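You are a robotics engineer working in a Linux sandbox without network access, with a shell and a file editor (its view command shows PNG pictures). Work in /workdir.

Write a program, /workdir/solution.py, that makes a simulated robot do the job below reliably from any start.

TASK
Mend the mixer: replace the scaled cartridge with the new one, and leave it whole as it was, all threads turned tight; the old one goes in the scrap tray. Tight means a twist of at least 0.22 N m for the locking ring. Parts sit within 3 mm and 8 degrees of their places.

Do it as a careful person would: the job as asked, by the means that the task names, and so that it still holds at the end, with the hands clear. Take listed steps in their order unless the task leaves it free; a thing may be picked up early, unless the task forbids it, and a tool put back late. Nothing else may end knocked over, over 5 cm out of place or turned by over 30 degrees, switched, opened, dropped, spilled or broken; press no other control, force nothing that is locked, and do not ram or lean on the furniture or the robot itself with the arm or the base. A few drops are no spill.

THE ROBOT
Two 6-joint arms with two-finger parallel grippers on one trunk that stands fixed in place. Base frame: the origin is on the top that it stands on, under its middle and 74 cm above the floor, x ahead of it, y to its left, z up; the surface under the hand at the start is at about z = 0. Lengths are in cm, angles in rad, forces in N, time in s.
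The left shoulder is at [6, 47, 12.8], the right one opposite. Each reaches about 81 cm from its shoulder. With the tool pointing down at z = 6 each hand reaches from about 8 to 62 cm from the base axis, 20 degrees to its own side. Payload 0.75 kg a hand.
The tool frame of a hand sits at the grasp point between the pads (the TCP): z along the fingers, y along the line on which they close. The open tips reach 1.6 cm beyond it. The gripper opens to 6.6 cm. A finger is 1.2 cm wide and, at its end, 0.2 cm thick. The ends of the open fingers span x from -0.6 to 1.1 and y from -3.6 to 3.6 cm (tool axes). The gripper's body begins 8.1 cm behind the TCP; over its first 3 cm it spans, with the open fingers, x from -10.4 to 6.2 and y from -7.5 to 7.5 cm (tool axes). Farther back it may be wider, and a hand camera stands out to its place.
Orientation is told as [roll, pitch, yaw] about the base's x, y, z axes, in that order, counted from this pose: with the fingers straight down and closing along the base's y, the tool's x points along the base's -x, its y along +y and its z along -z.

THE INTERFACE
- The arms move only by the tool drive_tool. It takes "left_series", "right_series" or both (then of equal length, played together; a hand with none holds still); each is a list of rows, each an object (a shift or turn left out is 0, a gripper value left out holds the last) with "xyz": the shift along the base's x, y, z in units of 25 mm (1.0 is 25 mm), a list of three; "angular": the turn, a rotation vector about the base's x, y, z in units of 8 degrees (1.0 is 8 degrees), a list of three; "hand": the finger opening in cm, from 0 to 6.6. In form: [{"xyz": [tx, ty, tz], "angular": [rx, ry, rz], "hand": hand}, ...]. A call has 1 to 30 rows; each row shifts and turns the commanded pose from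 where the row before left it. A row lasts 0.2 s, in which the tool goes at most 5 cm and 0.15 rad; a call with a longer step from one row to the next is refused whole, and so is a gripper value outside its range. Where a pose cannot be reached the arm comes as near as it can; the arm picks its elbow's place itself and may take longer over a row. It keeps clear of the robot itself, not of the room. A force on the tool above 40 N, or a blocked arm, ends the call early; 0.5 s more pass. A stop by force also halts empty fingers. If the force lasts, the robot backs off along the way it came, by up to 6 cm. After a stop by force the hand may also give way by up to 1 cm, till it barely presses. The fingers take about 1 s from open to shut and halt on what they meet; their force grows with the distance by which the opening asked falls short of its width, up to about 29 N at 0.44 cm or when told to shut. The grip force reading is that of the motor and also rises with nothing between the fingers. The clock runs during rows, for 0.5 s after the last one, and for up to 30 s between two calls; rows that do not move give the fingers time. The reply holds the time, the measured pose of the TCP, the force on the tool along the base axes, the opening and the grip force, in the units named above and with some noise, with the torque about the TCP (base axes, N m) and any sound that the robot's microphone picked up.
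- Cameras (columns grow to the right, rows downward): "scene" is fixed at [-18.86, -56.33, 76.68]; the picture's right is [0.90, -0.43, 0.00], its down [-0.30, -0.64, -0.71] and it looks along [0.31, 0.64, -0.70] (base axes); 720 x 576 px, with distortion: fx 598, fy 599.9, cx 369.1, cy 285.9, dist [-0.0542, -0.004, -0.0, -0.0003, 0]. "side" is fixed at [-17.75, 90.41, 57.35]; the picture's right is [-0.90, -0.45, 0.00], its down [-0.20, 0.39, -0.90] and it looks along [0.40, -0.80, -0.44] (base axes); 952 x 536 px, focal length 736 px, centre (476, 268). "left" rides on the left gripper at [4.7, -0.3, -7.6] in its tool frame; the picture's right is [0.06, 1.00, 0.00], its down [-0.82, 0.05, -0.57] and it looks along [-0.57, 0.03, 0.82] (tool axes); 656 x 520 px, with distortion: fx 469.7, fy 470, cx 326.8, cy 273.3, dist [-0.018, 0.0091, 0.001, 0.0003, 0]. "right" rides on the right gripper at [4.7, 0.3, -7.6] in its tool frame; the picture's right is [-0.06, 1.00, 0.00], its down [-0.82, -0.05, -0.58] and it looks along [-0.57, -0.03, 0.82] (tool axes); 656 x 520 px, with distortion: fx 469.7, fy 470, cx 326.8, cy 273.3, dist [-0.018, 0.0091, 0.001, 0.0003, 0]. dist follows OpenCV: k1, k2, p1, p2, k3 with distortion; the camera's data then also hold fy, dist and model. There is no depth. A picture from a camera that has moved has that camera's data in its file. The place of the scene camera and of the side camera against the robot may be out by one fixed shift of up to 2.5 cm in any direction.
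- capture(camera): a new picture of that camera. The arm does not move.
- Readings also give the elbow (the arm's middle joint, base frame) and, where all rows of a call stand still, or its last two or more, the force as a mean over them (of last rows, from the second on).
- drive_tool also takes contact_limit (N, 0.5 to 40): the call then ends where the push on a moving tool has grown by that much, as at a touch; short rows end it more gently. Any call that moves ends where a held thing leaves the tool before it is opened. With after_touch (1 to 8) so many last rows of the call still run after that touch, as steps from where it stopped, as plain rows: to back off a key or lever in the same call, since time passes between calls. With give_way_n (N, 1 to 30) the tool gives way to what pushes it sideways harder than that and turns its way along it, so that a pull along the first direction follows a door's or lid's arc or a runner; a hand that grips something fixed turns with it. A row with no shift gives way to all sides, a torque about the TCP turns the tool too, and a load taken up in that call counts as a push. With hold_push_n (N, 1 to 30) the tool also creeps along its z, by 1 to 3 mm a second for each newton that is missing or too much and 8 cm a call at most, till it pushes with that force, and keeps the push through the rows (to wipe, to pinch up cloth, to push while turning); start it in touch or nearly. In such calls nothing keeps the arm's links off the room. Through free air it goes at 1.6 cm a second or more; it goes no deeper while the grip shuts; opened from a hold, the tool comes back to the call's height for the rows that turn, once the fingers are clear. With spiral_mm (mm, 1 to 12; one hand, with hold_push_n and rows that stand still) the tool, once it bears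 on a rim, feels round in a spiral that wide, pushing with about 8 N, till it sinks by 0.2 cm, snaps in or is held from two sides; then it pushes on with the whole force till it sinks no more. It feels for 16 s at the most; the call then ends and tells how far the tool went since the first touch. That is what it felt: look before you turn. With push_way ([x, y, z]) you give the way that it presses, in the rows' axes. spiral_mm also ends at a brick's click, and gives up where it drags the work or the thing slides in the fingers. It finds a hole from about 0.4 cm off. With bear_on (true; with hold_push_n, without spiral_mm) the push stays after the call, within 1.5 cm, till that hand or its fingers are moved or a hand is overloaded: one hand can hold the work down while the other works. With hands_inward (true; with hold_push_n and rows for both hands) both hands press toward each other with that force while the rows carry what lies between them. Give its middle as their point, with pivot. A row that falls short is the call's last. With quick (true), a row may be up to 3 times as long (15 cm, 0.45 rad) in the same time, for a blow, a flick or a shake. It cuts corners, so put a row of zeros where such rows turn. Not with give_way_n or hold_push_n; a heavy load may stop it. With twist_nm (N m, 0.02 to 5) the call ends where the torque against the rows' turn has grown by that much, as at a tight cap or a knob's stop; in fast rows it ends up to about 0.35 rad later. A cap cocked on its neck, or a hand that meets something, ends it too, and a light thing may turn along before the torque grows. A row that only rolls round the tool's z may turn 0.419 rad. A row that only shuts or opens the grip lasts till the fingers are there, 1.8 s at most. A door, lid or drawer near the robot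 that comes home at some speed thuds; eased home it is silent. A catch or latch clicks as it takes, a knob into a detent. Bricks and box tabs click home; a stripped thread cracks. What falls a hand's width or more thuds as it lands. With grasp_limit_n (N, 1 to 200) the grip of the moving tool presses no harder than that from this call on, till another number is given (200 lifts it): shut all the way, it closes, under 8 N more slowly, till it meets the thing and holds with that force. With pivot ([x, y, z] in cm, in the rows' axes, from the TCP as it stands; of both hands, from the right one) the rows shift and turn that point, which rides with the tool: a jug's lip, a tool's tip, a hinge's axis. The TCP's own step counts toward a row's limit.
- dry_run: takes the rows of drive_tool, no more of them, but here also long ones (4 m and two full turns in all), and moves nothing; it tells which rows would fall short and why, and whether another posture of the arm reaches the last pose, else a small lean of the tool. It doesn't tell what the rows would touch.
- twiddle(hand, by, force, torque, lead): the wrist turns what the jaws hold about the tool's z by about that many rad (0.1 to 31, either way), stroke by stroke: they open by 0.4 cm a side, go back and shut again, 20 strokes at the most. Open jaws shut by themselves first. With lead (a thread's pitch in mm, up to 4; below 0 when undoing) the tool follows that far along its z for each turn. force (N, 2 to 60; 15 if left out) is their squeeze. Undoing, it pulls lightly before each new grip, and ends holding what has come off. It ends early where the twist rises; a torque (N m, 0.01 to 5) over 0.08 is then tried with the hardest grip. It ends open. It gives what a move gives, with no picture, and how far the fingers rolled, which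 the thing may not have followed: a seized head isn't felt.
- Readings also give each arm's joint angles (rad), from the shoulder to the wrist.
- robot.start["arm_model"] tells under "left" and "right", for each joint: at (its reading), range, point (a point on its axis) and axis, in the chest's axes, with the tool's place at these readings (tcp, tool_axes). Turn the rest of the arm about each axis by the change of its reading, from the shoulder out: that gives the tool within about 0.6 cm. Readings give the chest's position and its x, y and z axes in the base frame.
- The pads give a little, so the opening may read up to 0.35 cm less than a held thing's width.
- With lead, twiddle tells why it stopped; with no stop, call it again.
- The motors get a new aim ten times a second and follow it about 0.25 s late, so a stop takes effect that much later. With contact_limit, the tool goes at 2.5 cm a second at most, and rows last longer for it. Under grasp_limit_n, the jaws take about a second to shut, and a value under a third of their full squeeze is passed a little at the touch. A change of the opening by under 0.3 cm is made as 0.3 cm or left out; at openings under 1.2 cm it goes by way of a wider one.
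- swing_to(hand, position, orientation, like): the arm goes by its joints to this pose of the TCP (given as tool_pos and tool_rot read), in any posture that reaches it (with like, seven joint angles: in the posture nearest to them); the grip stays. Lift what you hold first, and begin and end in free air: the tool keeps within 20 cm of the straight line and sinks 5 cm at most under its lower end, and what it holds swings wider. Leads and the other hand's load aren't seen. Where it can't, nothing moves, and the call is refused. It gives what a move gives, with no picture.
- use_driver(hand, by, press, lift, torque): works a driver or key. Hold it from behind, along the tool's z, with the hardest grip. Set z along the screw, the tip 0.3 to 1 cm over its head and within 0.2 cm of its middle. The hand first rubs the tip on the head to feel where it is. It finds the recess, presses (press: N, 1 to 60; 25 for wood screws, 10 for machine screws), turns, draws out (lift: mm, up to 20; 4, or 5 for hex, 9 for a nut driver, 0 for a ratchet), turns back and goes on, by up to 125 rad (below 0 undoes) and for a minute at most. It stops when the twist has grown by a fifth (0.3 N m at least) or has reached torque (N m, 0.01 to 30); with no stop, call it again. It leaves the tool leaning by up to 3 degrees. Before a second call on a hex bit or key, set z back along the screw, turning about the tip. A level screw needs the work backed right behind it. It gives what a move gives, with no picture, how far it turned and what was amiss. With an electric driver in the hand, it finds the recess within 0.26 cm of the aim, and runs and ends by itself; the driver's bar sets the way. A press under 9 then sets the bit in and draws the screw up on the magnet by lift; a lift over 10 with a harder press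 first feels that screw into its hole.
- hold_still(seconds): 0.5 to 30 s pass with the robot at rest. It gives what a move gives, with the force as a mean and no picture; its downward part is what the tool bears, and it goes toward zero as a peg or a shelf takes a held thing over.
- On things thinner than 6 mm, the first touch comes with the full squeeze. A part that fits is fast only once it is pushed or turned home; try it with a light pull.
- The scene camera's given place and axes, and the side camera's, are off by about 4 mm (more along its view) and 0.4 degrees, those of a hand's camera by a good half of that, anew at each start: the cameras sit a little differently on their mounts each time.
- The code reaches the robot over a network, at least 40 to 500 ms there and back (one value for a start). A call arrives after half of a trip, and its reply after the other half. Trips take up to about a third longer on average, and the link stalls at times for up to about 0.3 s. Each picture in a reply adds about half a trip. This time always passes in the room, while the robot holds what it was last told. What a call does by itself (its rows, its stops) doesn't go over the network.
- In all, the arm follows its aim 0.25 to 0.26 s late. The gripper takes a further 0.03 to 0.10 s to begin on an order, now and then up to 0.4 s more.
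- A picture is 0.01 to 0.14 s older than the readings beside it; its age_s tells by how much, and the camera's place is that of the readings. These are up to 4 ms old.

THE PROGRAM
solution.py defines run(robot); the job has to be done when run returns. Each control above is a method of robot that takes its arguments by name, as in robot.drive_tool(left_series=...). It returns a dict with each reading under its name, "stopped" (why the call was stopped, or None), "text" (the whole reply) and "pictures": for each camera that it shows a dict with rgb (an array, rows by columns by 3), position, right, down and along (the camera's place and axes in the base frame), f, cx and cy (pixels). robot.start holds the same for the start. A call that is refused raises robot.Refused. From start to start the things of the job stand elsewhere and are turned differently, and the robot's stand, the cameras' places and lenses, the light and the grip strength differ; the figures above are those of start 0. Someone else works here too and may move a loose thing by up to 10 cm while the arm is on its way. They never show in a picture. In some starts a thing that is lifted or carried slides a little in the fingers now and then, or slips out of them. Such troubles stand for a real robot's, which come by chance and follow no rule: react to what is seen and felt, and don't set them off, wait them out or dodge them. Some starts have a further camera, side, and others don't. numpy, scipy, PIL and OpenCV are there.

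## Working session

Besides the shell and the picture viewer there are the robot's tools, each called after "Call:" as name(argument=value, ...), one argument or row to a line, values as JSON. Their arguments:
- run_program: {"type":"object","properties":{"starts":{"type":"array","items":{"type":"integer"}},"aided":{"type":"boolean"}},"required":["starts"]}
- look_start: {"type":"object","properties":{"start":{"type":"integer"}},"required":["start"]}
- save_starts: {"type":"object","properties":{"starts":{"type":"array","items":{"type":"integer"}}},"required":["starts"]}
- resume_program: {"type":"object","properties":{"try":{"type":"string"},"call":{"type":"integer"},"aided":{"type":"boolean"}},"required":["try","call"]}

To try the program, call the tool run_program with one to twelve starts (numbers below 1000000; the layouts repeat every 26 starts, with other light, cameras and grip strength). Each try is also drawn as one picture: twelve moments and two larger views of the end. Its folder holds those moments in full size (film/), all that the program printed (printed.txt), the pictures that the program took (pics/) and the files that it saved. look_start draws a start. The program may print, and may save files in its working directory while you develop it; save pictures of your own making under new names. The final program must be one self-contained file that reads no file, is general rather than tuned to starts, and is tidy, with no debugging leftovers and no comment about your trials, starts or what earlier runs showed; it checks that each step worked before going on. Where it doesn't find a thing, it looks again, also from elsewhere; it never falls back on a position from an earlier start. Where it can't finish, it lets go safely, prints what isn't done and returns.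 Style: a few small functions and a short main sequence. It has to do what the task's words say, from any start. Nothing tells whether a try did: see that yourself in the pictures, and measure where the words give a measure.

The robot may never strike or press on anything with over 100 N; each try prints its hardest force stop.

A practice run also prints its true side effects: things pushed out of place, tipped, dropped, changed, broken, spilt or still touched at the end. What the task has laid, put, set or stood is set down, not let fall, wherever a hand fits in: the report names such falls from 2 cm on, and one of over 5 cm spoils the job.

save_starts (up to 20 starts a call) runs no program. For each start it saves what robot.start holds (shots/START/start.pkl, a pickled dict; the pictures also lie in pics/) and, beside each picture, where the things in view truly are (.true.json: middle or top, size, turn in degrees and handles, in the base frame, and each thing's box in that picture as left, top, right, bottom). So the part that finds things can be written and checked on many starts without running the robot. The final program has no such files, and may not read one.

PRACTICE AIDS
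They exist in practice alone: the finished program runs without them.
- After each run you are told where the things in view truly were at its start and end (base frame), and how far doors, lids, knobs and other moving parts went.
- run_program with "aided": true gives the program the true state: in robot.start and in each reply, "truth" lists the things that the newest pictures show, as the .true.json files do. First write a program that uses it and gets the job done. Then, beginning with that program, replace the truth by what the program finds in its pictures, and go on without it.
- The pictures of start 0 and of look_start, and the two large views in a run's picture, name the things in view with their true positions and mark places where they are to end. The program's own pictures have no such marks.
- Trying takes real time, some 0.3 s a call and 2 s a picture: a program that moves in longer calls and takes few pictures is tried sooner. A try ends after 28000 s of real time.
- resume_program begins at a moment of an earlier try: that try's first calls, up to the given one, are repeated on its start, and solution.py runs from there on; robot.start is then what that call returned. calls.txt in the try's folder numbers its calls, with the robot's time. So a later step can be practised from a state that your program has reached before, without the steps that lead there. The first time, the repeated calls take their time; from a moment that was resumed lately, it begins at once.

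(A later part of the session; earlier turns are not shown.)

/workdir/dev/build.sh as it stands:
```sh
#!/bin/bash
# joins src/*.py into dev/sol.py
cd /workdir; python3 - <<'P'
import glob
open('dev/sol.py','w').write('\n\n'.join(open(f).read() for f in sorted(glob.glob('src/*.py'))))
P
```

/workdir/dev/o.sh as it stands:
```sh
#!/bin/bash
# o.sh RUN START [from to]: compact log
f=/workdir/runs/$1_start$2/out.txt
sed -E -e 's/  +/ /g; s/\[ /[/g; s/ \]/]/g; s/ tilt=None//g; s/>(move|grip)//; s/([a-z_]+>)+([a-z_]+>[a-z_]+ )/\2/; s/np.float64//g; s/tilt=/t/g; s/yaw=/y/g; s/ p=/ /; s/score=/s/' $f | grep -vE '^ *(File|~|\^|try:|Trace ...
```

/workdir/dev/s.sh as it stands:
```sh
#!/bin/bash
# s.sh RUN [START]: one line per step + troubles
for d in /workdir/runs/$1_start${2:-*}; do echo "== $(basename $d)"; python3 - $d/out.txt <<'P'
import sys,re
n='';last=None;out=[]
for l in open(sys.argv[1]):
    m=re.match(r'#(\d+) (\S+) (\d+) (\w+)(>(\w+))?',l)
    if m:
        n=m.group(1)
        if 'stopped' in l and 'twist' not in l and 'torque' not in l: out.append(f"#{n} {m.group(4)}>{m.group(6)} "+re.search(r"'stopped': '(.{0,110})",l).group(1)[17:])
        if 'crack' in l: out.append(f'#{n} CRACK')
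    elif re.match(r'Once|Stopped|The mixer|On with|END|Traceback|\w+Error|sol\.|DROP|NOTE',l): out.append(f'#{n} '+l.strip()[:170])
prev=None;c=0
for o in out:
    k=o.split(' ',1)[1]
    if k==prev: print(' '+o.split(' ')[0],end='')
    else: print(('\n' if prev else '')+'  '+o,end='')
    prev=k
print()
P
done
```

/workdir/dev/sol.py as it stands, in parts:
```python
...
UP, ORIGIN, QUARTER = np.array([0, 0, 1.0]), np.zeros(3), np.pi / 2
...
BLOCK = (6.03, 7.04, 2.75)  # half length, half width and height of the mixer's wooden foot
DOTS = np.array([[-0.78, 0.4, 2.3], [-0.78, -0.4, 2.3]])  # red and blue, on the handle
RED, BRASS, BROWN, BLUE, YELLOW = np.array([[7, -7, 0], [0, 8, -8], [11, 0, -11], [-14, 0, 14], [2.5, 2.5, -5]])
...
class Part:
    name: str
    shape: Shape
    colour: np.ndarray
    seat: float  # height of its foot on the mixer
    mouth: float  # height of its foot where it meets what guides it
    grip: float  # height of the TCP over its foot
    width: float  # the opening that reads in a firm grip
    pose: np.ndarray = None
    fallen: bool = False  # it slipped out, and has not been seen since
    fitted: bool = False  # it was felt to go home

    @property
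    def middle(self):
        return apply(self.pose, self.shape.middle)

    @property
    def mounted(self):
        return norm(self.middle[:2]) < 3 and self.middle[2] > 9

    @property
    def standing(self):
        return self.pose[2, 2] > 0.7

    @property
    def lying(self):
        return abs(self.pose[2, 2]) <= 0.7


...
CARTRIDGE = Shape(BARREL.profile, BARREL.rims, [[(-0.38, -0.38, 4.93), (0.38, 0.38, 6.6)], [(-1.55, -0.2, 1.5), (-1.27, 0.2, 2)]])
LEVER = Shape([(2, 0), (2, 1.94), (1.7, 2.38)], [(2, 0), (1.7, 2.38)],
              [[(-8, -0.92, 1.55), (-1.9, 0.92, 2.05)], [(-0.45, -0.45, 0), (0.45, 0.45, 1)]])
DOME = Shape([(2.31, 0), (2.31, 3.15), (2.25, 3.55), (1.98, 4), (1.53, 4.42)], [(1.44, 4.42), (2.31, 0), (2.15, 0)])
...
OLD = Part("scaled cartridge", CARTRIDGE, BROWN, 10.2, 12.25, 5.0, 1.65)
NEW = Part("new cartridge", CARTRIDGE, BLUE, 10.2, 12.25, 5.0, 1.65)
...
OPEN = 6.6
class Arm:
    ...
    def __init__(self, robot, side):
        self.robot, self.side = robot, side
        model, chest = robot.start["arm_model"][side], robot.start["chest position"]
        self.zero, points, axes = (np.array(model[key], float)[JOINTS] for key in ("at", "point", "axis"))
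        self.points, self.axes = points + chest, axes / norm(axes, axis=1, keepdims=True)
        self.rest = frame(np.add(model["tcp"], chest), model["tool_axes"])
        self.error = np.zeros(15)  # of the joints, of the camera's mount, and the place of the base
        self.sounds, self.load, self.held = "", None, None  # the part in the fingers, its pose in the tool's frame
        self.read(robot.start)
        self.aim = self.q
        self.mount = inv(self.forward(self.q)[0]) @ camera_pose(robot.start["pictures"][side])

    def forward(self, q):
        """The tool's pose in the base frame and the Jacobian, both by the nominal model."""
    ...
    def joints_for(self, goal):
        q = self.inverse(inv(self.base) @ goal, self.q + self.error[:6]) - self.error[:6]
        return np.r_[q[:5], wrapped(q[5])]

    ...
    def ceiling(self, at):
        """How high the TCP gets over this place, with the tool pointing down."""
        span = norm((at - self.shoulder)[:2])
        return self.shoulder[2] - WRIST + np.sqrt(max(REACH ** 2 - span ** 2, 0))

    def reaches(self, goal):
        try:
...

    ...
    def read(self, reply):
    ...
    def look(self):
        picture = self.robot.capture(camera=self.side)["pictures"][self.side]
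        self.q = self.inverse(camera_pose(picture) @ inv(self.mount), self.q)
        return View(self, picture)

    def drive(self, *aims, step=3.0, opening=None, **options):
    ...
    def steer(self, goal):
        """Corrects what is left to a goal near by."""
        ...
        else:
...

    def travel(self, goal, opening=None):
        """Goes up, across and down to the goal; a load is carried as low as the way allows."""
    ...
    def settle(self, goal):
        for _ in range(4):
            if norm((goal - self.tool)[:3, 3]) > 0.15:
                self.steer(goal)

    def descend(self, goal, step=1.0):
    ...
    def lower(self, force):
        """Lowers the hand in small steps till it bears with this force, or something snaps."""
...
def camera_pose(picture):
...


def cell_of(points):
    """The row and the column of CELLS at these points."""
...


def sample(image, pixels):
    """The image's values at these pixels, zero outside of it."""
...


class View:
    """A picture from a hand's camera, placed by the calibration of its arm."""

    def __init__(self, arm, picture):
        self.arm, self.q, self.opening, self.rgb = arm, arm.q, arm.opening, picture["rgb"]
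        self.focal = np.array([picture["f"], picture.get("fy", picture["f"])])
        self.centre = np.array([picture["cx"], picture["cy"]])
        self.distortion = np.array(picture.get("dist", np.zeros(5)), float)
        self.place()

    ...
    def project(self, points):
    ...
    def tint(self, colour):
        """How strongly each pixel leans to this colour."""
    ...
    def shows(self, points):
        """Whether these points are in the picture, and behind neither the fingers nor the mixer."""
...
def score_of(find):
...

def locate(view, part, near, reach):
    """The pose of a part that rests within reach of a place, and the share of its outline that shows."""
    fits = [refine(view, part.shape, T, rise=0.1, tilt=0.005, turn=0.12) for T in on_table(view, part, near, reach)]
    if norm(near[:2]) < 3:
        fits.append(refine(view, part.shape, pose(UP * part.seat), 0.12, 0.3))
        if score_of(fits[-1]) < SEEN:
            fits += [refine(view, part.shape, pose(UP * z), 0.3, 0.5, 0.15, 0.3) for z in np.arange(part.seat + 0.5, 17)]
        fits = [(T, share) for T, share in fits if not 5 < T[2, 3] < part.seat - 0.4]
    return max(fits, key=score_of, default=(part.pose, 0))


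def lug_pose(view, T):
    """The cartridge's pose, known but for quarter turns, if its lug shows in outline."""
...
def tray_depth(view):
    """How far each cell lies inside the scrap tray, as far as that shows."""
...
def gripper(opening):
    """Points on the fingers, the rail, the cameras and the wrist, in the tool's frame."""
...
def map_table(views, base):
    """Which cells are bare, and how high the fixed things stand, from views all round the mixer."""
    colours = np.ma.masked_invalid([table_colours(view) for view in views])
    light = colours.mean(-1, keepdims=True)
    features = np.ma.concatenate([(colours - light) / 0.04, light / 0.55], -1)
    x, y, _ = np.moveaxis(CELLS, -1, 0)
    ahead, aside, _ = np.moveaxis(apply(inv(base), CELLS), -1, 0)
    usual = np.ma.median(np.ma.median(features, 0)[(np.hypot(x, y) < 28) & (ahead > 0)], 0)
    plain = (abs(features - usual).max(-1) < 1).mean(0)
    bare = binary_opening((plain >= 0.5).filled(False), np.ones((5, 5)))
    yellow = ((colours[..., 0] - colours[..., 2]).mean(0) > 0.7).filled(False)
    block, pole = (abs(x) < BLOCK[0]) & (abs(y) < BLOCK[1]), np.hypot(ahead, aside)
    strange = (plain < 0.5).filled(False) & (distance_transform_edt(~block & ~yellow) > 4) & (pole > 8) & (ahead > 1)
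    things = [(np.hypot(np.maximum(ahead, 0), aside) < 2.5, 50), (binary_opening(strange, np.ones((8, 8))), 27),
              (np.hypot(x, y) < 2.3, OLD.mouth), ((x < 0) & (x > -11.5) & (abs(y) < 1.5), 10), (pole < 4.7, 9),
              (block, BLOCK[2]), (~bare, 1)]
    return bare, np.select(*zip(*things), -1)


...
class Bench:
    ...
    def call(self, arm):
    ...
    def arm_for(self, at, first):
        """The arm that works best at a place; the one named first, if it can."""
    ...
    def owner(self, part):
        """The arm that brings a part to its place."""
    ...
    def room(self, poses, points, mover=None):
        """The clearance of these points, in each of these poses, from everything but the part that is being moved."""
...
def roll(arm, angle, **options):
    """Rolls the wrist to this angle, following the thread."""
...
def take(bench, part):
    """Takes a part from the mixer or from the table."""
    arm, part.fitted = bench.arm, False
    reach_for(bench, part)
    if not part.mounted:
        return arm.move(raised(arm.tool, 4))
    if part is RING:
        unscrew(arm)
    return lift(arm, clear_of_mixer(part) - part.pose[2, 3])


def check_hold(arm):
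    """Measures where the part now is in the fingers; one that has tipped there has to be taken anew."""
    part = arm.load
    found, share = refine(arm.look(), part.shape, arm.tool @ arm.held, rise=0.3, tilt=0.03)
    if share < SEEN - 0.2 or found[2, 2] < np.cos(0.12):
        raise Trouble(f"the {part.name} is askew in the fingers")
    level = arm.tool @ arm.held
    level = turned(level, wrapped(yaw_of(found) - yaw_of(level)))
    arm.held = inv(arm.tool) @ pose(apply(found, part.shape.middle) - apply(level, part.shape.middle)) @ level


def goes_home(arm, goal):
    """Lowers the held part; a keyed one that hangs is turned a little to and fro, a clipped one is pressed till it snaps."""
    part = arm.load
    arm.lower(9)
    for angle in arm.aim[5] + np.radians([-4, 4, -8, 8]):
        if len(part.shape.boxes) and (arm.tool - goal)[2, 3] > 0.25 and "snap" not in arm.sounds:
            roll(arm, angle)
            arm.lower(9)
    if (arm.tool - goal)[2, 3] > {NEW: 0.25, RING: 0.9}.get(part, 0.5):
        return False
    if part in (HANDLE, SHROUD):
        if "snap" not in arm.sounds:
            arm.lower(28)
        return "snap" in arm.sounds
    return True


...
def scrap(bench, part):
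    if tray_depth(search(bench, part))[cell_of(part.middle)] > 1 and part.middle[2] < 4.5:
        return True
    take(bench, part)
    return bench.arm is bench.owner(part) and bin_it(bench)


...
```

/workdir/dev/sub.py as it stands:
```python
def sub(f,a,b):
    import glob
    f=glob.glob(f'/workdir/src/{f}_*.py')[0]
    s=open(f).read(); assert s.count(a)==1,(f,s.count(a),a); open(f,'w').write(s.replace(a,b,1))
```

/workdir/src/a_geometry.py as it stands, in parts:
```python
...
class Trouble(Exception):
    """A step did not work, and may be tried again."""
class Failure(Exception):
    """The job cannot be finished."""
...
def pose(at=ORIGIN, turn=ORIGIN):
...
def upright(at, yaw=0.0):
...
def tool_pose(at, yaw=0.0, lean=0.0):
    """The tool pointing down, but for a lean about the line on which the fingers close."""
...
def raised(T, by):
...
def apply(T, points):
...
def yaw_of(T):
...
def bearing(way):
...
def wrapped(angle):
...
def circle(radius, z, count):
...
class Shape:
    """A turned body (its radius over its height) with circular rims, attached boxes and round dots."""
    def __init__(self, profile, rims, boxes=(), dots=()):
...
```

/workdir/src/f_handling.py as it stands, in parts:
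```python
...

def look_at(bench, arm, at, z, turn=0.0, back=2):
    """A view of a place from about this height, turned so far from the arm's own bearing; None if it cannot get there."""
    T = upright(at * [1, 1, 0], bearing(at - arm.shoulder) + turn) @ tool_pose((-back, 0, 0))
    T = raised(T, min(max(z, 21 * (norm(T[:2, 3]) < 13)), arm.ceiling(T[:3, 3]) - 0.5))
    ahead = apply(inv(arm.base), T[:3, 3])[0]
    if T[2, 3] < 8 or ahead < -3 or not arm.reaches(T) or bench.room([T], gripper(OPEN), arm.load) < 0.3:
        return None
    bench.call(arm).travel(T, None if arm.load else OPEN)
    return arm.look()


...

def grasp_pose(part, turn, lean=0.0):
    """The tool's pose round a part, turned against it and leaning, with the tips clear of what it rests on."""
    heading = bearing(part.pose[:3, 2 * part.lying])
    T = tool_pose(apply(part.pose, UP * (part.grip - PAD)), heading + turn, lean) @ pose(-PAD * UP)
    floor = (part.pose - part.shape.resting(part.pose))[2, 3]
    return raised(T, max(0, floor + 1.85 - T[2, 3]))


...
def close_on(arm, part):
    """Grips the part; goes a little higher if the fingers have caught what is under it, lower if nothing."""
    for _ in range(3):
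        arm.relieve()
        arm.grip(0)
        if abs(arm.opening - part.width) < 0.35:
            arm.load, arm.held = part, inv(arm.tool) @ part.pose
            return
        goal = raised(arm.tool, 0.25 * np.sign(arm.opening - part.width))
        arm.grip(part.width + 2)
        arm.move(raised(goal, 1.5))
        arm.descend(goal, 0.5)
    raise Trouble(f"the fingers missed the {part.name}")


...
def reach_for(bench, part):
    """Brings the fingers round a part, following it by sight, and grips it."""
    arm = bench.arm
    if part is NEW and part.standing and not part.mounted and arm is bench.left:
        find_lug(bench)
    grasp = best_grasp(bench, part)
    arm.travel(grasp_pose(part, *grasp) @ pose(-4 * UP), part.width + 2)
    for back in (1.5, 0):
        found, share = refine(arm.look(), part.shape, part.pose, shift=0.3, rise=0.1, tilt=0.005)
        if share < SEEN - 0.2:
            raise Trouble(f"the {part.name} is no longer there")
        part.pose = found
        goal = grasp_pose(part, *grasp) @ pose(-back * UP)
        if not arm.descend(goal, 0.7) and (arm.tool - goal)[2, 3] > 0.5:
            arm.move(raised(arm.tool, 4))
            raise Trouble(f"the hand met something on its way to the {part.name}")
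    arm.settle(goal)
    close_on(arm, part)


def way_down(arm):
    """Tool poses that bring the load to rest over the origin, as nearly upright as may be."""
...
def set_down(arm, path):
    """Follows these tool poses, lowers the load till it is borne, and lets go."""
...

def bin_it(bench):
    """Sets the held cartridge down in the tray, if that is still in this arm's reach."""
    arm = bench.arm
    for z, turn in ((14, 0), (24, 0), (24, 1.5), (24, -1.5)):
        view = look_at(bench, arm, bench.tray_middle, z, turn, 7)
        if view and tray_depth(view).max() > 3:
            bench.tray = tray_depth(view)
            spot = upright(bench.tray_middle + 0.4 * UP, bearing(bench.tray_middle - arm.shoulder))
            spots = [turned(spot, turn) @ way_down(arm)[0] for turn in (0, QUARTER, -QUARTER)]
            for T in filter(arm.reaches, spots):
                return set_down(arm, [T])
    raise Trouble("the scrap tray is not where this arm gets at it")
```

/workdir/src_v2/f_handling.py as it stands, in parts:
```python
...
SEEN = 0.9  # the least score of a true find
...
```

View /workdir/out/a.png

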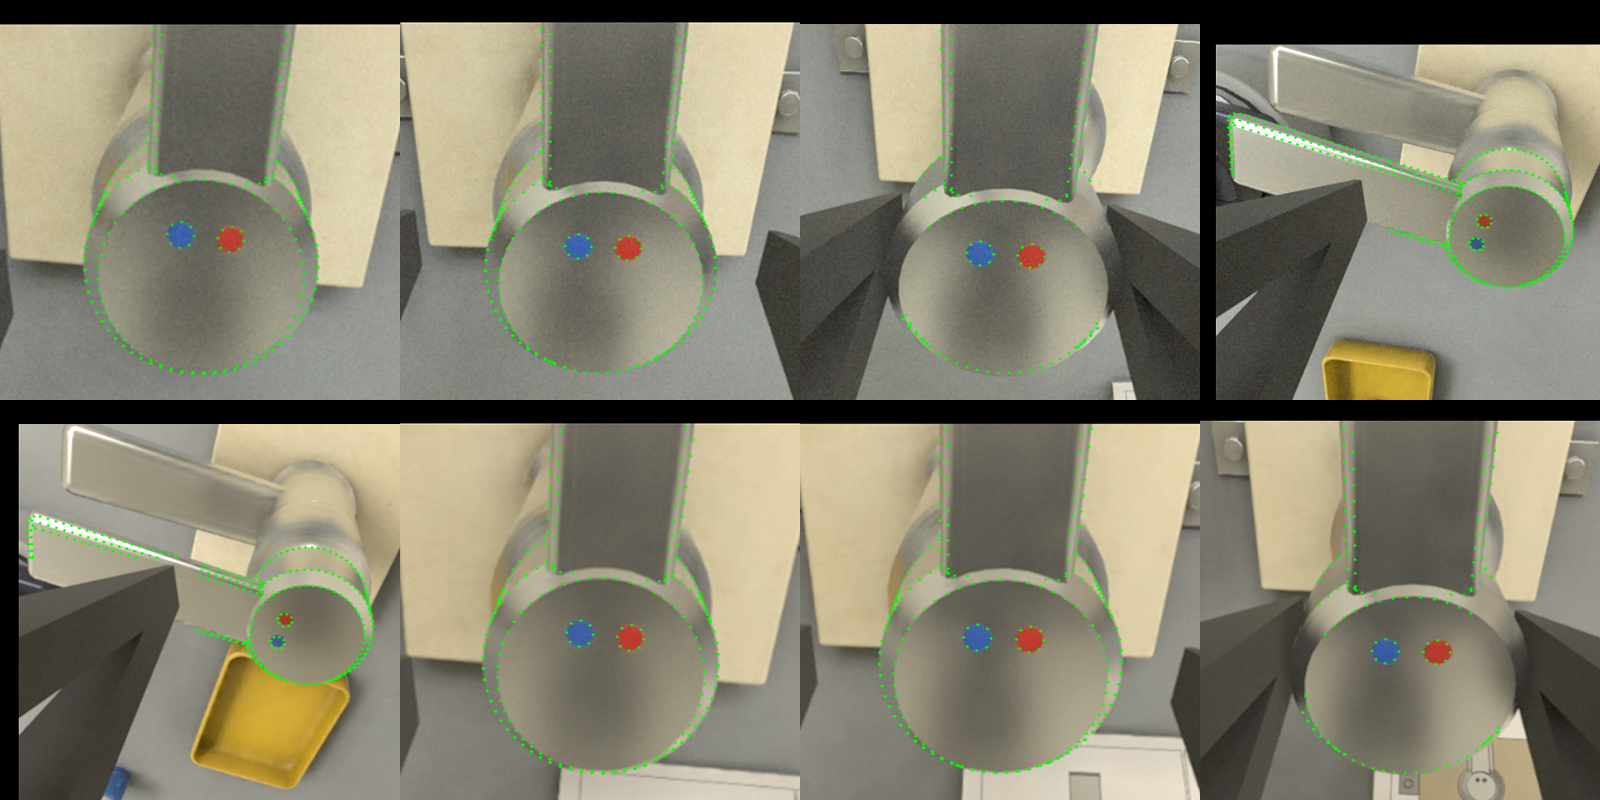

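```bash
cd /workdir; grep -h calibrate runs/02[23]_start*/out.txt | cut -c1-60 | sort -t, -k2 | awk '{print $2,$3}' | tr '\n' ' ' | sed 's/np.float64//g' | cut -c1-900; python3 - <<'P'
import sys; sys.path.insert(0,'dev')
from sub import sub
sub('b','''DOTS = np.array([[-0.78, 0.4, 2.3], [-0.78, -0.4, 2.3]])''','''DOTS = np.array([[-0.8, 0.4, 2.31], [-0.8, -0.4, 2.31]])''')
sub('b','''LEVER = Shape([(2, 0), (2, 1.94), (1.7, 2.38)], [(2, 0), (1.7, 2.38)],
              [[(-8, -0.92, 1.55), (-1.9, 0.92, 2.05)], [(-0.45, -0.45, 0), (0.45, 0.45, 1)]])''','''LEVER = Shape([(2, 0), (2, 1.86), (1.71, 2.3)], [(2, 0), (2, 1.86), (1.71, 2.3)],
              [[(-8, -0.99, 1.58), (-1.7, 0.99, 1.97)], [(-7.87, -0.86, 1.7), (-1.67, 0.86, 2.09)],
               [(-0.45, -0.45, 0), (0.45, 0.45, 1)]], DOTS)''')
sub('b','''    fitted: bool = False  # it was felt to go home
''','''    fitted: bool = False  # it was felt to go home
    misses: tuple = ()  # where the hand has reached for it in vain
''')
# arm
sub('c','''        self.mount = inv(self.forward(self.q)[0]) @ camera_pose(robot.start["pictures"][side])''','''        self.lens = robot.start["pictures"][side]
        self.mount = inv(self.forward(self.q)[0]) @ camera_pose(self.lens)''')
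sub('c','''        return View(self, picture)
''','''        return View(self, picture, self.q, self.opening)

    def preview(self, goal):
        """A view that only tells what would show from a pose."""
        return View(self, self.lens, self.joints_for(goal), self.opening if self.load else OPEN)
''')
sub('c','''        for _ in range(4):
            if norm((goal - self.tool)[:3, 3]) > 0.15:
                self.steer(goal)
''','''        """Steers onto a goal, but rather stays a little low: on a change of way, friction shifts the hand aside."""
        for _ in range(4):
            x, y, z = (goal - self.tool)[:3, 3]
            if np.hypot(x, y) > 0.12 or not -0.15 < z < 0.45:
                self.steer(raised(goal, -z * (0 < z < 0.45)))
''')
sub('d','''    def __init__(self, arm, picture):
        self.arm, self.q, self.opening, self.rgb = arm, arm.q, arm.opening, picture["rgb"]''','''    def __init__(self, arm, picture, q, opening):
        self.arm, self.q, self.opening, self.rgb = arm, q, opening, picture["rgb"]''')
sub('d','''def locate(view, part, near, reach):''','''def colour_fits(view, part, T):
    if part.colour is None:
        return True
    body = np.vstack([circle(0.85 * part.shape.radius, z * part.shape.height, 12) for z in (0.15, 0.3, 0.45)])
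    return (sample(view.tint(part.colour), view.project(apply(T, body))) > 1).mean() > 0.15


def locate(view, part, near, reach):''')
sub('d','''    return max(fits, key=score_of, default=(part.pose, 0))''','''    return max((fit for fit in fits if colour_fits(view, part, fit[0])), key=score_of, default=(part.pose, 0))''')
sub('e','''    things = [(np.hypot(np.maximum(ahead, 0), aside) < 2.5, 50), (binary_opening(strange, np.ones((8, 8))), 27),''','''    mast = (abs(aside) < 2.5) & (ahead < 1.5), 15 - 3.5 * ahead  # the robot's own, which leans back
    things = [mast, (binary_opening(strange, np.ones((8, 8))), 27),''')
s=open('src/f_handling.py').read()
a=s.index('def look_at('); b=s.index('def grasp_pose(')
s=s[:a]+'''def stations(bench, arm, at, z, turns, backs):
    """Tool poses with room for the hand: about so high, so far short of a place, and turned so far from the arm's own bearing."""
    poses = [upright(at * [1, 1, 0], bearing(at - arm.shoulder) + turn) @ tool_pose((-back, 0, 0))
             for back, turn in product(backs, turns)]
    poses = [raised(T, min(max(z, 21 * (norm(T[:2, 3]) < 13)), arm.ceiling(T[:3, 3]) - 0.5)) for T in poses]
    return [T for T, room in zip(poses, bench.room(poses, gripper(OPEN), arm.load))
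            if room > 0.3 and T[2, 3] > 8 and apply(inv(arm.base), T[:3, 3])[0] > -3 and arm.reaches(T)]


def look_from(bench, arm, T):
    bench.call(arm).travel(T, None if arm.load else OPEN)
    return arm.look()


def look_at(bench, arm, at, z, turns, backs=(2, 6)):
    """A view from the first of these stations that shows a place best; None if the hand gets to none."""
    poses, around = stations(bench, arm, at, z, turns, backs), at + np.vstack([circle(2.3, z, 8) for z in (-1.5, 1.5)])
    return look_from(bench, arm, max(poses, key=lambda T: arm.preview(T).shows(around).sum())) if poses else None


def look_closely(bench, part, at):
    """The pose of a part about a place, the share of it that shows, and the view; from a second side if the first fails."""
    finds = [(part.pose, 0, None)]
    for turns in ((0, 0.8, -0.8), (1.6, -1.6, 2.4, -2.4)):
        view = look_at(bench, bench.arm_for(at, bench.owner(part)), at, 15, turns)
        finds += [(*locate(view, part, at, 3), view)] if view else []
        if score_of(finds[-1]) > SEEN:
            break
    return max(finds, key=score_of)


def look_round(bench, part, centre):
    """Places where views from all round a centre seem to show a part."""
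    arm = bench.arm_for(centre, bench.arm)
    views = [look_from(bench, arm, T) for T in stations(bench, arm, centre, 25, (-2.4, -0.8, 0.8, 2.4), [0])]
    places = [UP * OLD.mouth] if part.fallen and norm(centre[:2]) < 9 else []
    for T, share in [locate(view, part, centre * [1, 1, 0], 25) for view in views]:
        place = apply(T, part.shape.middle)
        places += [place] if share > 0.5 and all(norm(place - other) > 1.5 for other in places) else []
    return places


def search(bench, part):
    """Finds a part at its last place or, if it has gone, ever farther round that; returns the close view that shows it."""
    def merit(find):
        return score_of(find) - 0.15 * sum(norm(apply(find[0], part.shape.middle) - miss) < 1.2 for miss in part.misses)

    last = part.middle
    best = look_closely(bench, part, last)
    for centre in [last, *last + circle(20, 0, 6)]:
        if merit(best) < (0.9 if part.fallen else SEEN):
            finds = [look_closely(bench, part, place) for place in look_round(bench, part, centre)]
            best, part.fallen = max([best, *finds], key=merit), False
    if score_of(best) < SEEN:
        raise Failure(f"the {part.name} is nowhere to be seen")
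    (part.pose, _, view), part.fallen = best, False
    bench.call(view.arm)
    return view


def find_tray(bench):
    """Looks for the tray at its last place, then round that, till its whole width shows."""
    for offset, turn in product([ORIGIN, *circle(15, 0, 6)], (0, 1.6, -1.6, 2.7)):
        at = bench.tray_middle + offset
        view = look_at(bench, bench.arm_for(at, bench.left), at, 25, [turn], (6, 2))
        if view and tray_depth(view).max() > 2.5:
            bench.tray = tray_depth(view)
            if bench.tray.max() > 4.8:
                return
    raise Failure("the scrap tray is nowhere to be seen")


def find_lug(bench):
    """Looks down on the new cartridge from one side after another, till its lug shows."""
    turns = wrapped(yaw_of(NEW.pose) + np.arange(4) * QUARTER - bearing(NEW.middle - bench.arm.shoulder))
    for turn in sorted(turns, key=abs):
        view = look_at(bench, bench.arm, NEW.middle, 14.5, turn + np.array([0, 0.3, -0.3]), (1, 4))
        found, share = locate(view, NEW, NEW.middle, 2) if view else (None, 0)
        lug = lug_pose(view, found) if share > SEEN else None
        if lug is not None:
            NEW.pose = lug
            return
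    raise Trouble("the new cartridge's lug does not show")


'''+s[b:]
a=s.index('def bin_it(')
s=s[:a]+'''def bin_it(bench):
    """Sets the held cartridge down in the middle of the tray, if that is still there."""
    arm, middle = bench.arm, bench.tray_middle
    view = look_at(bench, arm, middle + 1.5 * UP, 17, (0, 0.8, -0.8, 1.6, -1.6), [1])
    if not view or tray_depth(view)[cell_of(middle)] < 2:
        raise Trouble("the scrap tray is no longer there")
    spots = [upright(middle + 0.4 * UP, yaw_of(arm.tool) + turn) @ way_down(arm)[0] for turn in (0, QUARTER, -QUARTER)]
    set_down(arm, [max(spots, key=arm.reaches)])
'''
open('src/f_handling.py','w').write(s)
sub('f','''            arm.load, arm.held = part, inv(arm.tool) @ part.pose
''','''            arm.load, arm.held, part.misses = part, inv(arm.tool) @ part.pose, ()
''')
sub('f','''    arm = bench.arm
    if part is NEW and''','''    arm = bench.arm
    part.misses += (part.middle,)
    if part is NEW and''')
sub('g','''    if tray_depth(search(bench, part))[cell_of(part.middle)] > 1 and part.middle[2] < 4.5:
        return True''','''    if not part.mounted:
        find_tray(bench)
    search(bench, part)
    if bench.tray[cell_of(part.middle)] > 1 and part.middle[2] < 4.5:
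        return True''')
sub('g','''    part = arm.load
    arm.lower(9)
    for angle in arm.aim[5] + np.radians([-4, 4, -8, 8]):
''','''    part, straight = arm.load, arm.aim[5]
    arm.lower(9)
    for angle in straight + np.radians([-4, 4, -8, 8]):
''')
sub('g','''        if "snap" not in arm.sounds:
            arm.lower(28)''','''        if "snap" not in arm.sounds:
            roll(arm, straight)
            arm.lower(28)''')
P
dev/build.sh; grep -n "View(" dev/*.py | grep -v "^dev/sol" | head
```

```text
(299, (0.09451720615146686)) (325, (0.09808184003342044)) (222, (0.09977556101091031)) (325, (0.11057846278618053)) (395, (0.11826215083948519)) (500, (0.12380294685232536)) (506, (0.12432224883558762)) (309, (0.12815044408468615)) (491, (0.13091798434249574)) (540, (0.1313995073453938)) (219, (0.14274034395927315)) (303, (0.14641561240093567)) (222, (0.1469031839293421)) (398, (0.14859992137221786)) (257, (0.16215683273078726)) (257, (0.1724758778446311)) (465, (0.19001160984499016)) (470, (0.2000873774663687)) (434, (0.2989551073007823)) (429, (0.315309028992487)) 
dev/core.py:135:        v=View(self, pic, self.q); v.tag=tag; v.truth=reply.get('truth'); TRACE.append(v)
dev/tips.py:28:        A=Arm(r,side); v=View(A,r.start['pictures'][side]); u=fingertips([v])
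```

```bash
cd /workdir; python3 - <<'P'
import sys; sys.path.insert(0,'dev')
from sub import sub
sub('g','''    if not part.mounted:
        find_tray(bench)
    search''','''    find_tray(bench)
    search''')
sub('d','''    return len(errors), np.median(abs(errors))''','''    if len(errors) < 120 or np.median(abs(errors)) > 0.7:
        raise Failure(f"the {arm.side} camera does not see the mixer well enough to work by")''')
sub('c','''    def settle(self, goal):
        """Steers onto a goal''','''    def settle(self, goal):
        """Steers onto a goal''')
P
dev/build.sh; cd dev; python3 ev.py "[('023',0),('023',5),('023',7),('023',13)]" 2>&1 | grep handle
```

```text
('handle', 'NEG') 16 share [0.51 0.41 0.39 0.38] 0.32
('handleh', 'hand') 4 mean [0.04 0.01 0.1  0.86 0.29] sd [0.04 0.04 0.03 0.42 0.21] share [0.7  0.72 0.73 0.78] 0.73
('handleh', 'mixer') 8 mean [ 0.02 -0.01  0.01  0.29 -0.  ] sd [0.03 0.02 0.04 0.2  0.07] share [0.84 0.85 0.87 0.89] 0.89
('handleh', 'table') 8 mean [ 0.16 -0.02 -0.01  0.31  0.3 ] sd [0.1  0.09 0.09 0.13 0.26] share [0.86 0.87 0.87 0.89] 0.9
```

Call:
run_program(
  starts=[1,18,11,15,16,2],
  aided=true,
)

```text
start 1: the program ran to its end; ended at 1021 s after 621 calls; force stops 0; side effects: none; picture: runs/024_start1/film.png
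truly, at the start (base frame, cm): new cartridge middle [9.3, -5.0, 3.3], turned 5.0 degrees; mixer shroud middle [16.0, 12.0, 13.0], turned -90.0 degrees; mixer handle middle [13.0, 12.0, 16.5], turned -90.0 degrees; scrap top [19.0, -13.9, 0.4], turned -108.0 degrees; mixer leaflet middle [40.0, 49.9, 13.3], turned -79.0 degrees; notebook middle [47.0, -36.0, 0.7], turned -82.0 degrees
truly, at the end (base frame, cm): new cartridge middle [15.8, 12.0, 13.5], turned -89.0 degrees; mixer shroud middle [16.0, 12.0, 13.0], turned -89.0 degrees; mixer handle middle [13.0, 12.0, 16.5], turned -89.0 degrees; scaled cartridge middle [19.3, -13.9, 3.7], turned -22.0 degrees; scrap top [19.0, -13.9, 0.4], turned -108.0 degrees; scrap tray middle [19.0, -13.9, 1.4], turned -108.0 degrees; mixer leaflet middle [40.0, 49.9, 13.3], turned -79.0 degrees; notebook middle [47.0, -36.0, 0.7], turned -82.0 degrees

start 18: the program ran to its end; ended at 1121 s after 902 calls; force stops 0; side effects: none; picture: runs/024_start18/film.png
truly, at the start (base frame, cm): new cartridge middle [5.2, 7.9, 3.3], turned -2.0 degrees; mixer shroud middle [16.0, 12.0, 13.0], turned -90.0 degrees; mixer handle middle [13.0, 12.0, 16.5], turned -90.0 degrees; scrap top [20.0, -23.0, 0.4], turned -94.0 degrees; mixer leaflet middle [43.9, 39.5, 13.3], turned -83.0 degrees; notebook middle [47.0, -36.0, 0.7], turned -82.0 degrees; scrap tray middle [20.0, -23.0, 1.4], turned -94.0 degrees
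truly, at the end (base frame, cm): new cartridge middle [15.8, 12.0, 13.5], turned -90.0 degrees; mixer shroud middle [16.0, 12.0, 13.0], turned -89.0 degrees; mixer handle middle [13.0, 12.0, 16.5], turned -90.0 degrees; scaled cartridge middle [20.4, -22.8, 3.7], turned -20.0 degrees; scrap top [20.0, -23.0, 0.4], turned -94.0 degrees; scrap tray middle [20.0, -23.0, 1.4], turned -94.0 degrees; mixer leaflet middle [43.9, 39.5, 13.3], turned -83.0 degrees; notebook middle [47.0, -36.0, 0.7], turned -82.0 degrees; marker pen middle [49.0, -21.0, 0.9], turned -15.0 degrees

start 11: the program ran to its end; ended at 899 s after 609 calls; force stops 0; side effects: none; picture: runs/024_start11/film.png
truly, at the start (base frame, cm): new cartridge middle [8.6, -4.1, 3.3], turned -19.0 degrees; mixer shroud middle [16.0, 12.0, 13.0], turned -90.0 degrees; mixer handle middle [13.0, 12.0, 16.5], turned -90.0 degrees; scrap top [14.3, -13.7, 0.4], turned 3.0 degrees; mixer leaflet middle [36.8, 30.1, 13.3], turned -82.0 degrees; notebook middle [47.0, -36.0, 0.7], turned -82.0 degrees
truly, at the end (base frame, cm): new cartridge middle [15.8, 12.0, 13.5], turned -92.0 degrees; mixer shroud middle [16.0, 12.0, 13.0], turned -90.0 degrees; mixer handle middle [13.0, 12.0, 16.5], turned -90.0 degrees; scaled cartridge middle [14.3, -13.6, 3.7], turned -7.0 degrees; scrap top [14.3, -13.7, 0.4], turned 3.0 degrees; mixer leaflet middle [36.8, 30.1, 13.3], turned -82.0 degrees; scrap tray middle [14.3, -13.7, 1.4], turned 3.0 degrees; notebook middle [47.0, -36.0, 0.7], turned -82.0 degrees

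start 15: the program ran to its end; ended at 645 s after 167 calls; force stops 0; side effects: none; picture: runs/024_start15/film.png
truly, at the start (base frame, cm): new cartridge middle [15.4, -0.5, 3.3], turned -81.0 degrees; mixer shroud middle [16.0, 12.0, 13.0], turned -90.0 degrees; mixer handle middle [13.0, 12.0, 16.5], turned -90.0 degrees; scrap top [11.7, -19.2, 0.4], turned -170.0 degrees; mixer leaflet middle [40.3, 32.8, 13.3], turned -99.0 degrees; notebook middle [47.0, -36.0, 0.7], turned -82.0 degrees
truly, at the end (base frame, cm): new cartridge middle [15.4, -0.5, 3.3], turned -81.0 degrees; heat limiter middle [16.0, 12.0, 14.4], turned -90.0 degrees; mixer shroud middle [16.0, 12.0, 13.0], turned -90.0 degrees; mixer handle middle [20.1, 38.4, 1.2], turned 89.0 degrees; scaled cartridge middle [15.8, 12.0, 13.5], turned -90.0 degrees; scrap top [11.7, -19.2, 0.4], turned -170.0 degrees; scrap tray middle [11.7, -19.2, 1.4], turned -170.0 degrees; mixer leaflet middle [40.3, 32.8, 13.3], turned -99.0 degrees; notebook middle [47.0, -36.0, 0.7], turned -82.0 degrees; marker pen middle [49.0, -21.0, 0.9], turned -15.0 degrees

start 16: the program ran to its end; ended at 951 s after 609 calls; force stops 0; side effects: none; picture: runs/024_start16/film.png
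truly, at the start (base frame, cm): new cartridge middle [22.4, 1.9, 3.3], turned 105.0 degrees; mixer shroud middle [16.0, 12.0, 13.0], turned -90.0 degrees; mixer handle middle [13.0, 12.0, 16.5], turned -90.0 degrees; scrap top [14.2, -12.1, 0.4], turned -65.0 degrees; mixer leaflet middle [37.0, 32.3, 13.3], turned -95.0 degrees; notebook middle [47.0, -36.0, 0.7], turned -82.0 degrees
truly, at the end (base frame, cm): new cartridge middle [15.8, 12.0, 13.5], turned -88.0 degrees; mixer shroud middle [16.0, 12.0, 13.0], turned -89.0 degrees; mixer handle middle [13.0, 11.9, 16.5], turned -87.0 degrees; scaled cartridge middle [14.4, -12.1, 3.7], turned -4.0 degrees; scrap top [14.2, -12.1, 0.4], turned -65.0 degrees; mixer leaflet middle [37.0, 32.3, 13.3], turned -95.0 degrees; scrap tray middle [14.2, -12.1, 1.4], turned -65.0 degrees; notebook middle [47.0, -36.0, 0.7], turned -82.0 degrees; marker pen middle [49.0, -21.0, 0.9], turned -15.0 degrees

start 2: the program ran to its end; ended at 839 s after 626 calls; force stops 0; side effects: none; picture: runs/024_start2/film.png
truly, at the start (base frame, cm): new cartridge middle [3.5, -13.3, 3.3], turned -155.0 degrees; mixer shroud middle [16.0, 12.0, 13.0], turned -90.0 degrees; mixer handle middle [13.0, 12.0, 16.5], turned -90.0 degrees; scrap top [20.0, -23.0, 0.4], turned -94.0 degrees; notebook middle [47.0, -36.0, 0.7], turned -82.0 degrees; mixer leaflet middle [36.4, 51.8, 13.3], turned -85.0 degrees; scrap tray middle [20.0, -23.0, 1.4], turned -94.0 degrees
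truly, at the end (base frame, cm): mixer shroud middle [16.0, 12.0, 13.0], turned -90.0 degrees; mixer handle middle [13.0, 12.0, 16.5], turned -90.0 degrees; scaled cartridge middle [20.2, -22.5, 3.7], turned -29.0 degrees; scrap top [20.0, -23.0, 0.4], turned -94.0 degrees; scrap tray middle [20.0, -23.0, 1.4], turned -94.0 degrees; mixer leaflet middle [36.4, 51.8, 13.3], turned -85.0 degrees; notebook middle [47.0, -36.0, 0.7], turned -82.0 degrees
```

```bash
cd /workdir; dev/s.sh 024; W=230 dev/o.sh 024 15 38 100 | grep -v "steer>push\|lower>push" | head -60
```

```text
== 024_start1
  #620 The mixer is mended.
  #621 END real 529 calls 621
== 024_start11
  #608 The mixer is mended.
  #609 END real 499 calls 609
== 024_start15
  #67 set_aside>set_down (left hand): the held thing left the tool; the commanded pose is now the measured one'} T: ha
  #67 Once more, as the handle has slipped out of the fingers.
  #166 Stopped, as the handle is nowhere to be seen. Not done: remove the handle, remove the shroud, remove the heat limiter, remove the locking ring, scrap the scaled cartridge
  #167 END real 768 calls 167
== 024_start16
  #608 The mixer is mended.
  #609 END real 521 calls 609
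== 024_start18
  #605 Once more, as the new cartridge does not go home.
  #901 The mixer is mended.
  #902 END real 597 calls 902
== 024_start2
  #625 The mixer is mended.
  #626 END real 465 calls 626
#38 r 66 survey>views_from [-11.55 -11.5 26.23] t[3. 3.5] y44 F=[0.9 -13. -6.1] Tz=-0.07 w=6.61 
#39 VIEW 17 survey>views_from 
#40 r 68 survey>views_from [-4.31 -8.89 19.29] t[2.1 4.5] y65 F=[-0.4 2.5 3.] Tz=-0.11 w=6.61 
#41 VIEW 18 survey>views_from 
#42 r 70 survey>views_from [-2.62 -15.62 26.68] t[0.4 0.6] y80 F=[-0.7 -0.9 -4.] Tz=-0.16 w=6.61 
#43 VIEW 19 survey>views_from 
#44 r 71 survey>views_from [2.91 -10.25 20.21] t[-0.7 5.4] y104 F=[-4.3 -10.6 -3.1] Tz=-0.06 w=6.61 
#45 VIEW 20 survey>views_from 
#46 r 73 survey>views_from [15.99 -18.47 25.35] t[-8.7 10.3] y129 F=[-4.4 -5.7 -4.8] Tz=-0.14 w=6.61 
#47 VIEW 21 survey>views_from 
#48 r 76 survey>views_from [0.15 -11.72 22.56] t[-0.8 4.6] y91 F=[-0.4 -7.9 -2.6] Tz=0.14 w=6.61 
#49 VIEW 22 survey>views_from 
 calibrate None [0.12 0.01 -0.2 -2.57 -1.14 -0.58] [0.18 0.06 -0.18 0. 0.01 0. -16.48 -12.05 0.02]
#50 r 81 park>travel [0.1 -40.6 30.] t[0.7 0.4] y92 F=[0.9 4.6 3.4] Tz=-0.09 w=6.61 
#51 VIEW 23 survey 
 locate rtridge v0 [0. 0. 10.2] y-0.0 t[0. 0.] up=1.0 s0.00
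 locate rtridge v1 [-0.38 -12.54 -0.02] y89.7 t[-0.2 0.2] up=1.0 s0.85
 locate rtridge v2 [0. 0. 10.2] y-0.0 t[0. 0.] up=1.0 s0.00
 locate rtridge v3 [-0.45 -12.57 -0.06] y7.0 t[-0.1 0.1] up=1.0 s0.86
 locate rtridge v4 [0. 0. 10.2] y-0.0 t[0. 0.] up=1.0 s0.00
 locate rtridge v5 [-0.42 -12.57 -0.06] y34.5 t[0. 0.1] up=1.0 s0.78
 locate rtridge v6 [-0.42 -12.56 -0.01] y-5.4 t[0. 0.] up=1.0 s0.88
 locate rtridge v7 [0. 0. 10.2] y-0.0 t[0. 0.] up=1.0 s0.00
 locate rtridge v12 [0. 0. 10.2] y-0.0 t[0. 0.] up=1.0 s0.00
 locate rtridge v13 [2.2 -11.02 1.24] y-135.3 t[-40.3 -40.7] up=0.0 s0.10
 locate rtridge v14 [0. 0. 10.2] y-0.0 t[0. 0.] up=1.0 s0.00
 locate rtridge v15 [0. 0. 10.2] y-0.0 t[0. 0.] up=1.0 s0.00
 locate rtridge v16 [0. 0. 10.2] y-0.0 t[0. 0.] up=1.0 s0.00
 locate rtridge v17 [-0.45 -12.54 -0.03] y8.7 t[-0.2 -0.] up=1.0 s0.87
 locate rtridge v18 [0. 0. 10.2] y-0.0 t[0. 0.] up=1.0 s0.00
 locate rtridge v19 [-0.45 -12.58 0.02] y11.7 t[-0.2 -0.2] up=1.0 s0.85
 locate rtridge v20 [0. 0. 10.2] y-0.0 t[0. 0.] up=1.0 s0.00
 locate rtridge v21 [1.96 -13.6 0.04] y58.7 t[0.1 0.1] up=1.0 s0.65
 locate rtridge v22 [0. 0. 10.2] y-0.0 t[0. 0.] up=1.0 s0.00
 locate rtridge v23 [-0.22 -12.27 -0.09] y24.0 t[-0. -0.] up=1.0 s0.81
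#52 l 110 look_from>travel [-0.44 2.03 21.21] t[0.2 -0.2] y-74 F=[0.9 -0.1 3.2] Tz=-0.12 w=6.61 
#53 VIEW 24 look_at>look_from 
 locate handle v24 [-0. -0.04 15.3] y2.1 t[0.1 0.3] up=1.0 s0.83
 best_grasp ((0.0), 0)
#54 l 118 reach_for>travel [-0.09 0.16 21.] t[-0.2 0.8] y2 F=[-1.6 6.6 -3.6] Tz=-0.09 w=5.91 
#55 VIEW 25 take>reach_for 
 refine v25 [-0.02 -0.03 15.37] y0.1 t[-0. 0.2] up=1.0 s0.87
#56 l 120 descend>steer [0.07 -0.36 20.66] t[0.3 -0.6] y1 F=[0.4 -2.5 2.9] Tz=0.12 w=5.91 
#59 VIEW 26 take>reach_for 
 refine v26 [-0.03 -0.01 15.38] y0.1 t[-0. 0.2] up=1.0 s0.89
#63 l 126 reach_for>close_on [-0.04 -0.08 17.69] t[0.1 -0.9] y0 F=[1.2 -3.7 6.9] Tz=0.09 w=3.92 {'heard': 'pop'} T: handle [0. 0. 15.25] y0 t1
#64 l 127 take>lift [-0.05 -0.06 17.7] t[0. -0.8] y0 F=[-0.4 -2.8 -5.5] Tz=0.07 w=3.92 foot=[-0.04 0.02 15.39] 
#65 l 128 take>lift [-0.08 -0.05 18.87] t[-0.2 -0.4] y0 F=[0.4 -6. -8.5] Tz=0.07 w=3.92 foot=[-0.08 0.04 16.56] T: handle [0. 0.1 16.45] y0 t1
#66 l 129 take>lift [-0.05 0.24 20.24] t[-0.1 0.4] y0 F=[-0.3 -1.2 -3.3] Tz=0.01 w=4.03 foot=[-0.04 0.36 17.93] T: handle [0.16 0.13 14.85] y-9 t44
#67 l 130 set_down>travel [-0.07 0.26 20.65] t[-0.1 0.4] y0 F=[-0.9 1.3 -0.6] Tz=-0.03 w=0.0 foot=[-0.06 0.38 18.34] {'stopped': 'stopped in row 1 (left hand): the held thing left the tool; the commanded pose is now the measured o
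Once more, as the handle has slipped out of the fingers.
#68 l 134 look_from>travel [-0.63 1.89 20.84] t[-1.4 0.7] y-73 F=[0.7 -6.1 0.4] Tz=0.12 w=6.61 
#69 VIEW 27 look_at>look_from T: limiter [0. 0. 13.95] y0 t0 | ring [0. 0. 11.2] y0 t0 | sca [-0.05 0. 10.2] y0 t0
 locate handle v27 [-0.13 -0.03 15.03] y2.8 t[-1. 1.7] up=1.0 s0.34
#70 l 144 look_from>travel [-1.77 0.04 21.11] t[1.9 -0.6] y18 F=[-1.2 6.7 -3.1] Tz=-0.13 w=6.61 
#71 VIEW 28 look_at>look_from 
 locate handle v28 [-0.55 1.05 15.06] y21.6 t[0.5 -23.8] up=0.9 s0.39
#72 l 155 look_from>travel [-0.7 0.17 24.2] t[-1.6 2.] y-177 F=[-2. 6.7 -4.9] Tz=0.12 w=6.61 
#73 l 157 look_from>travel [-0.36 0.13 24.75] t[-0.8 2.2] y150 F=[-2.7 6.1 -4.4] Tz=0.13 w=6.61 
#74 VIEW 29 look_round>look_from 
```

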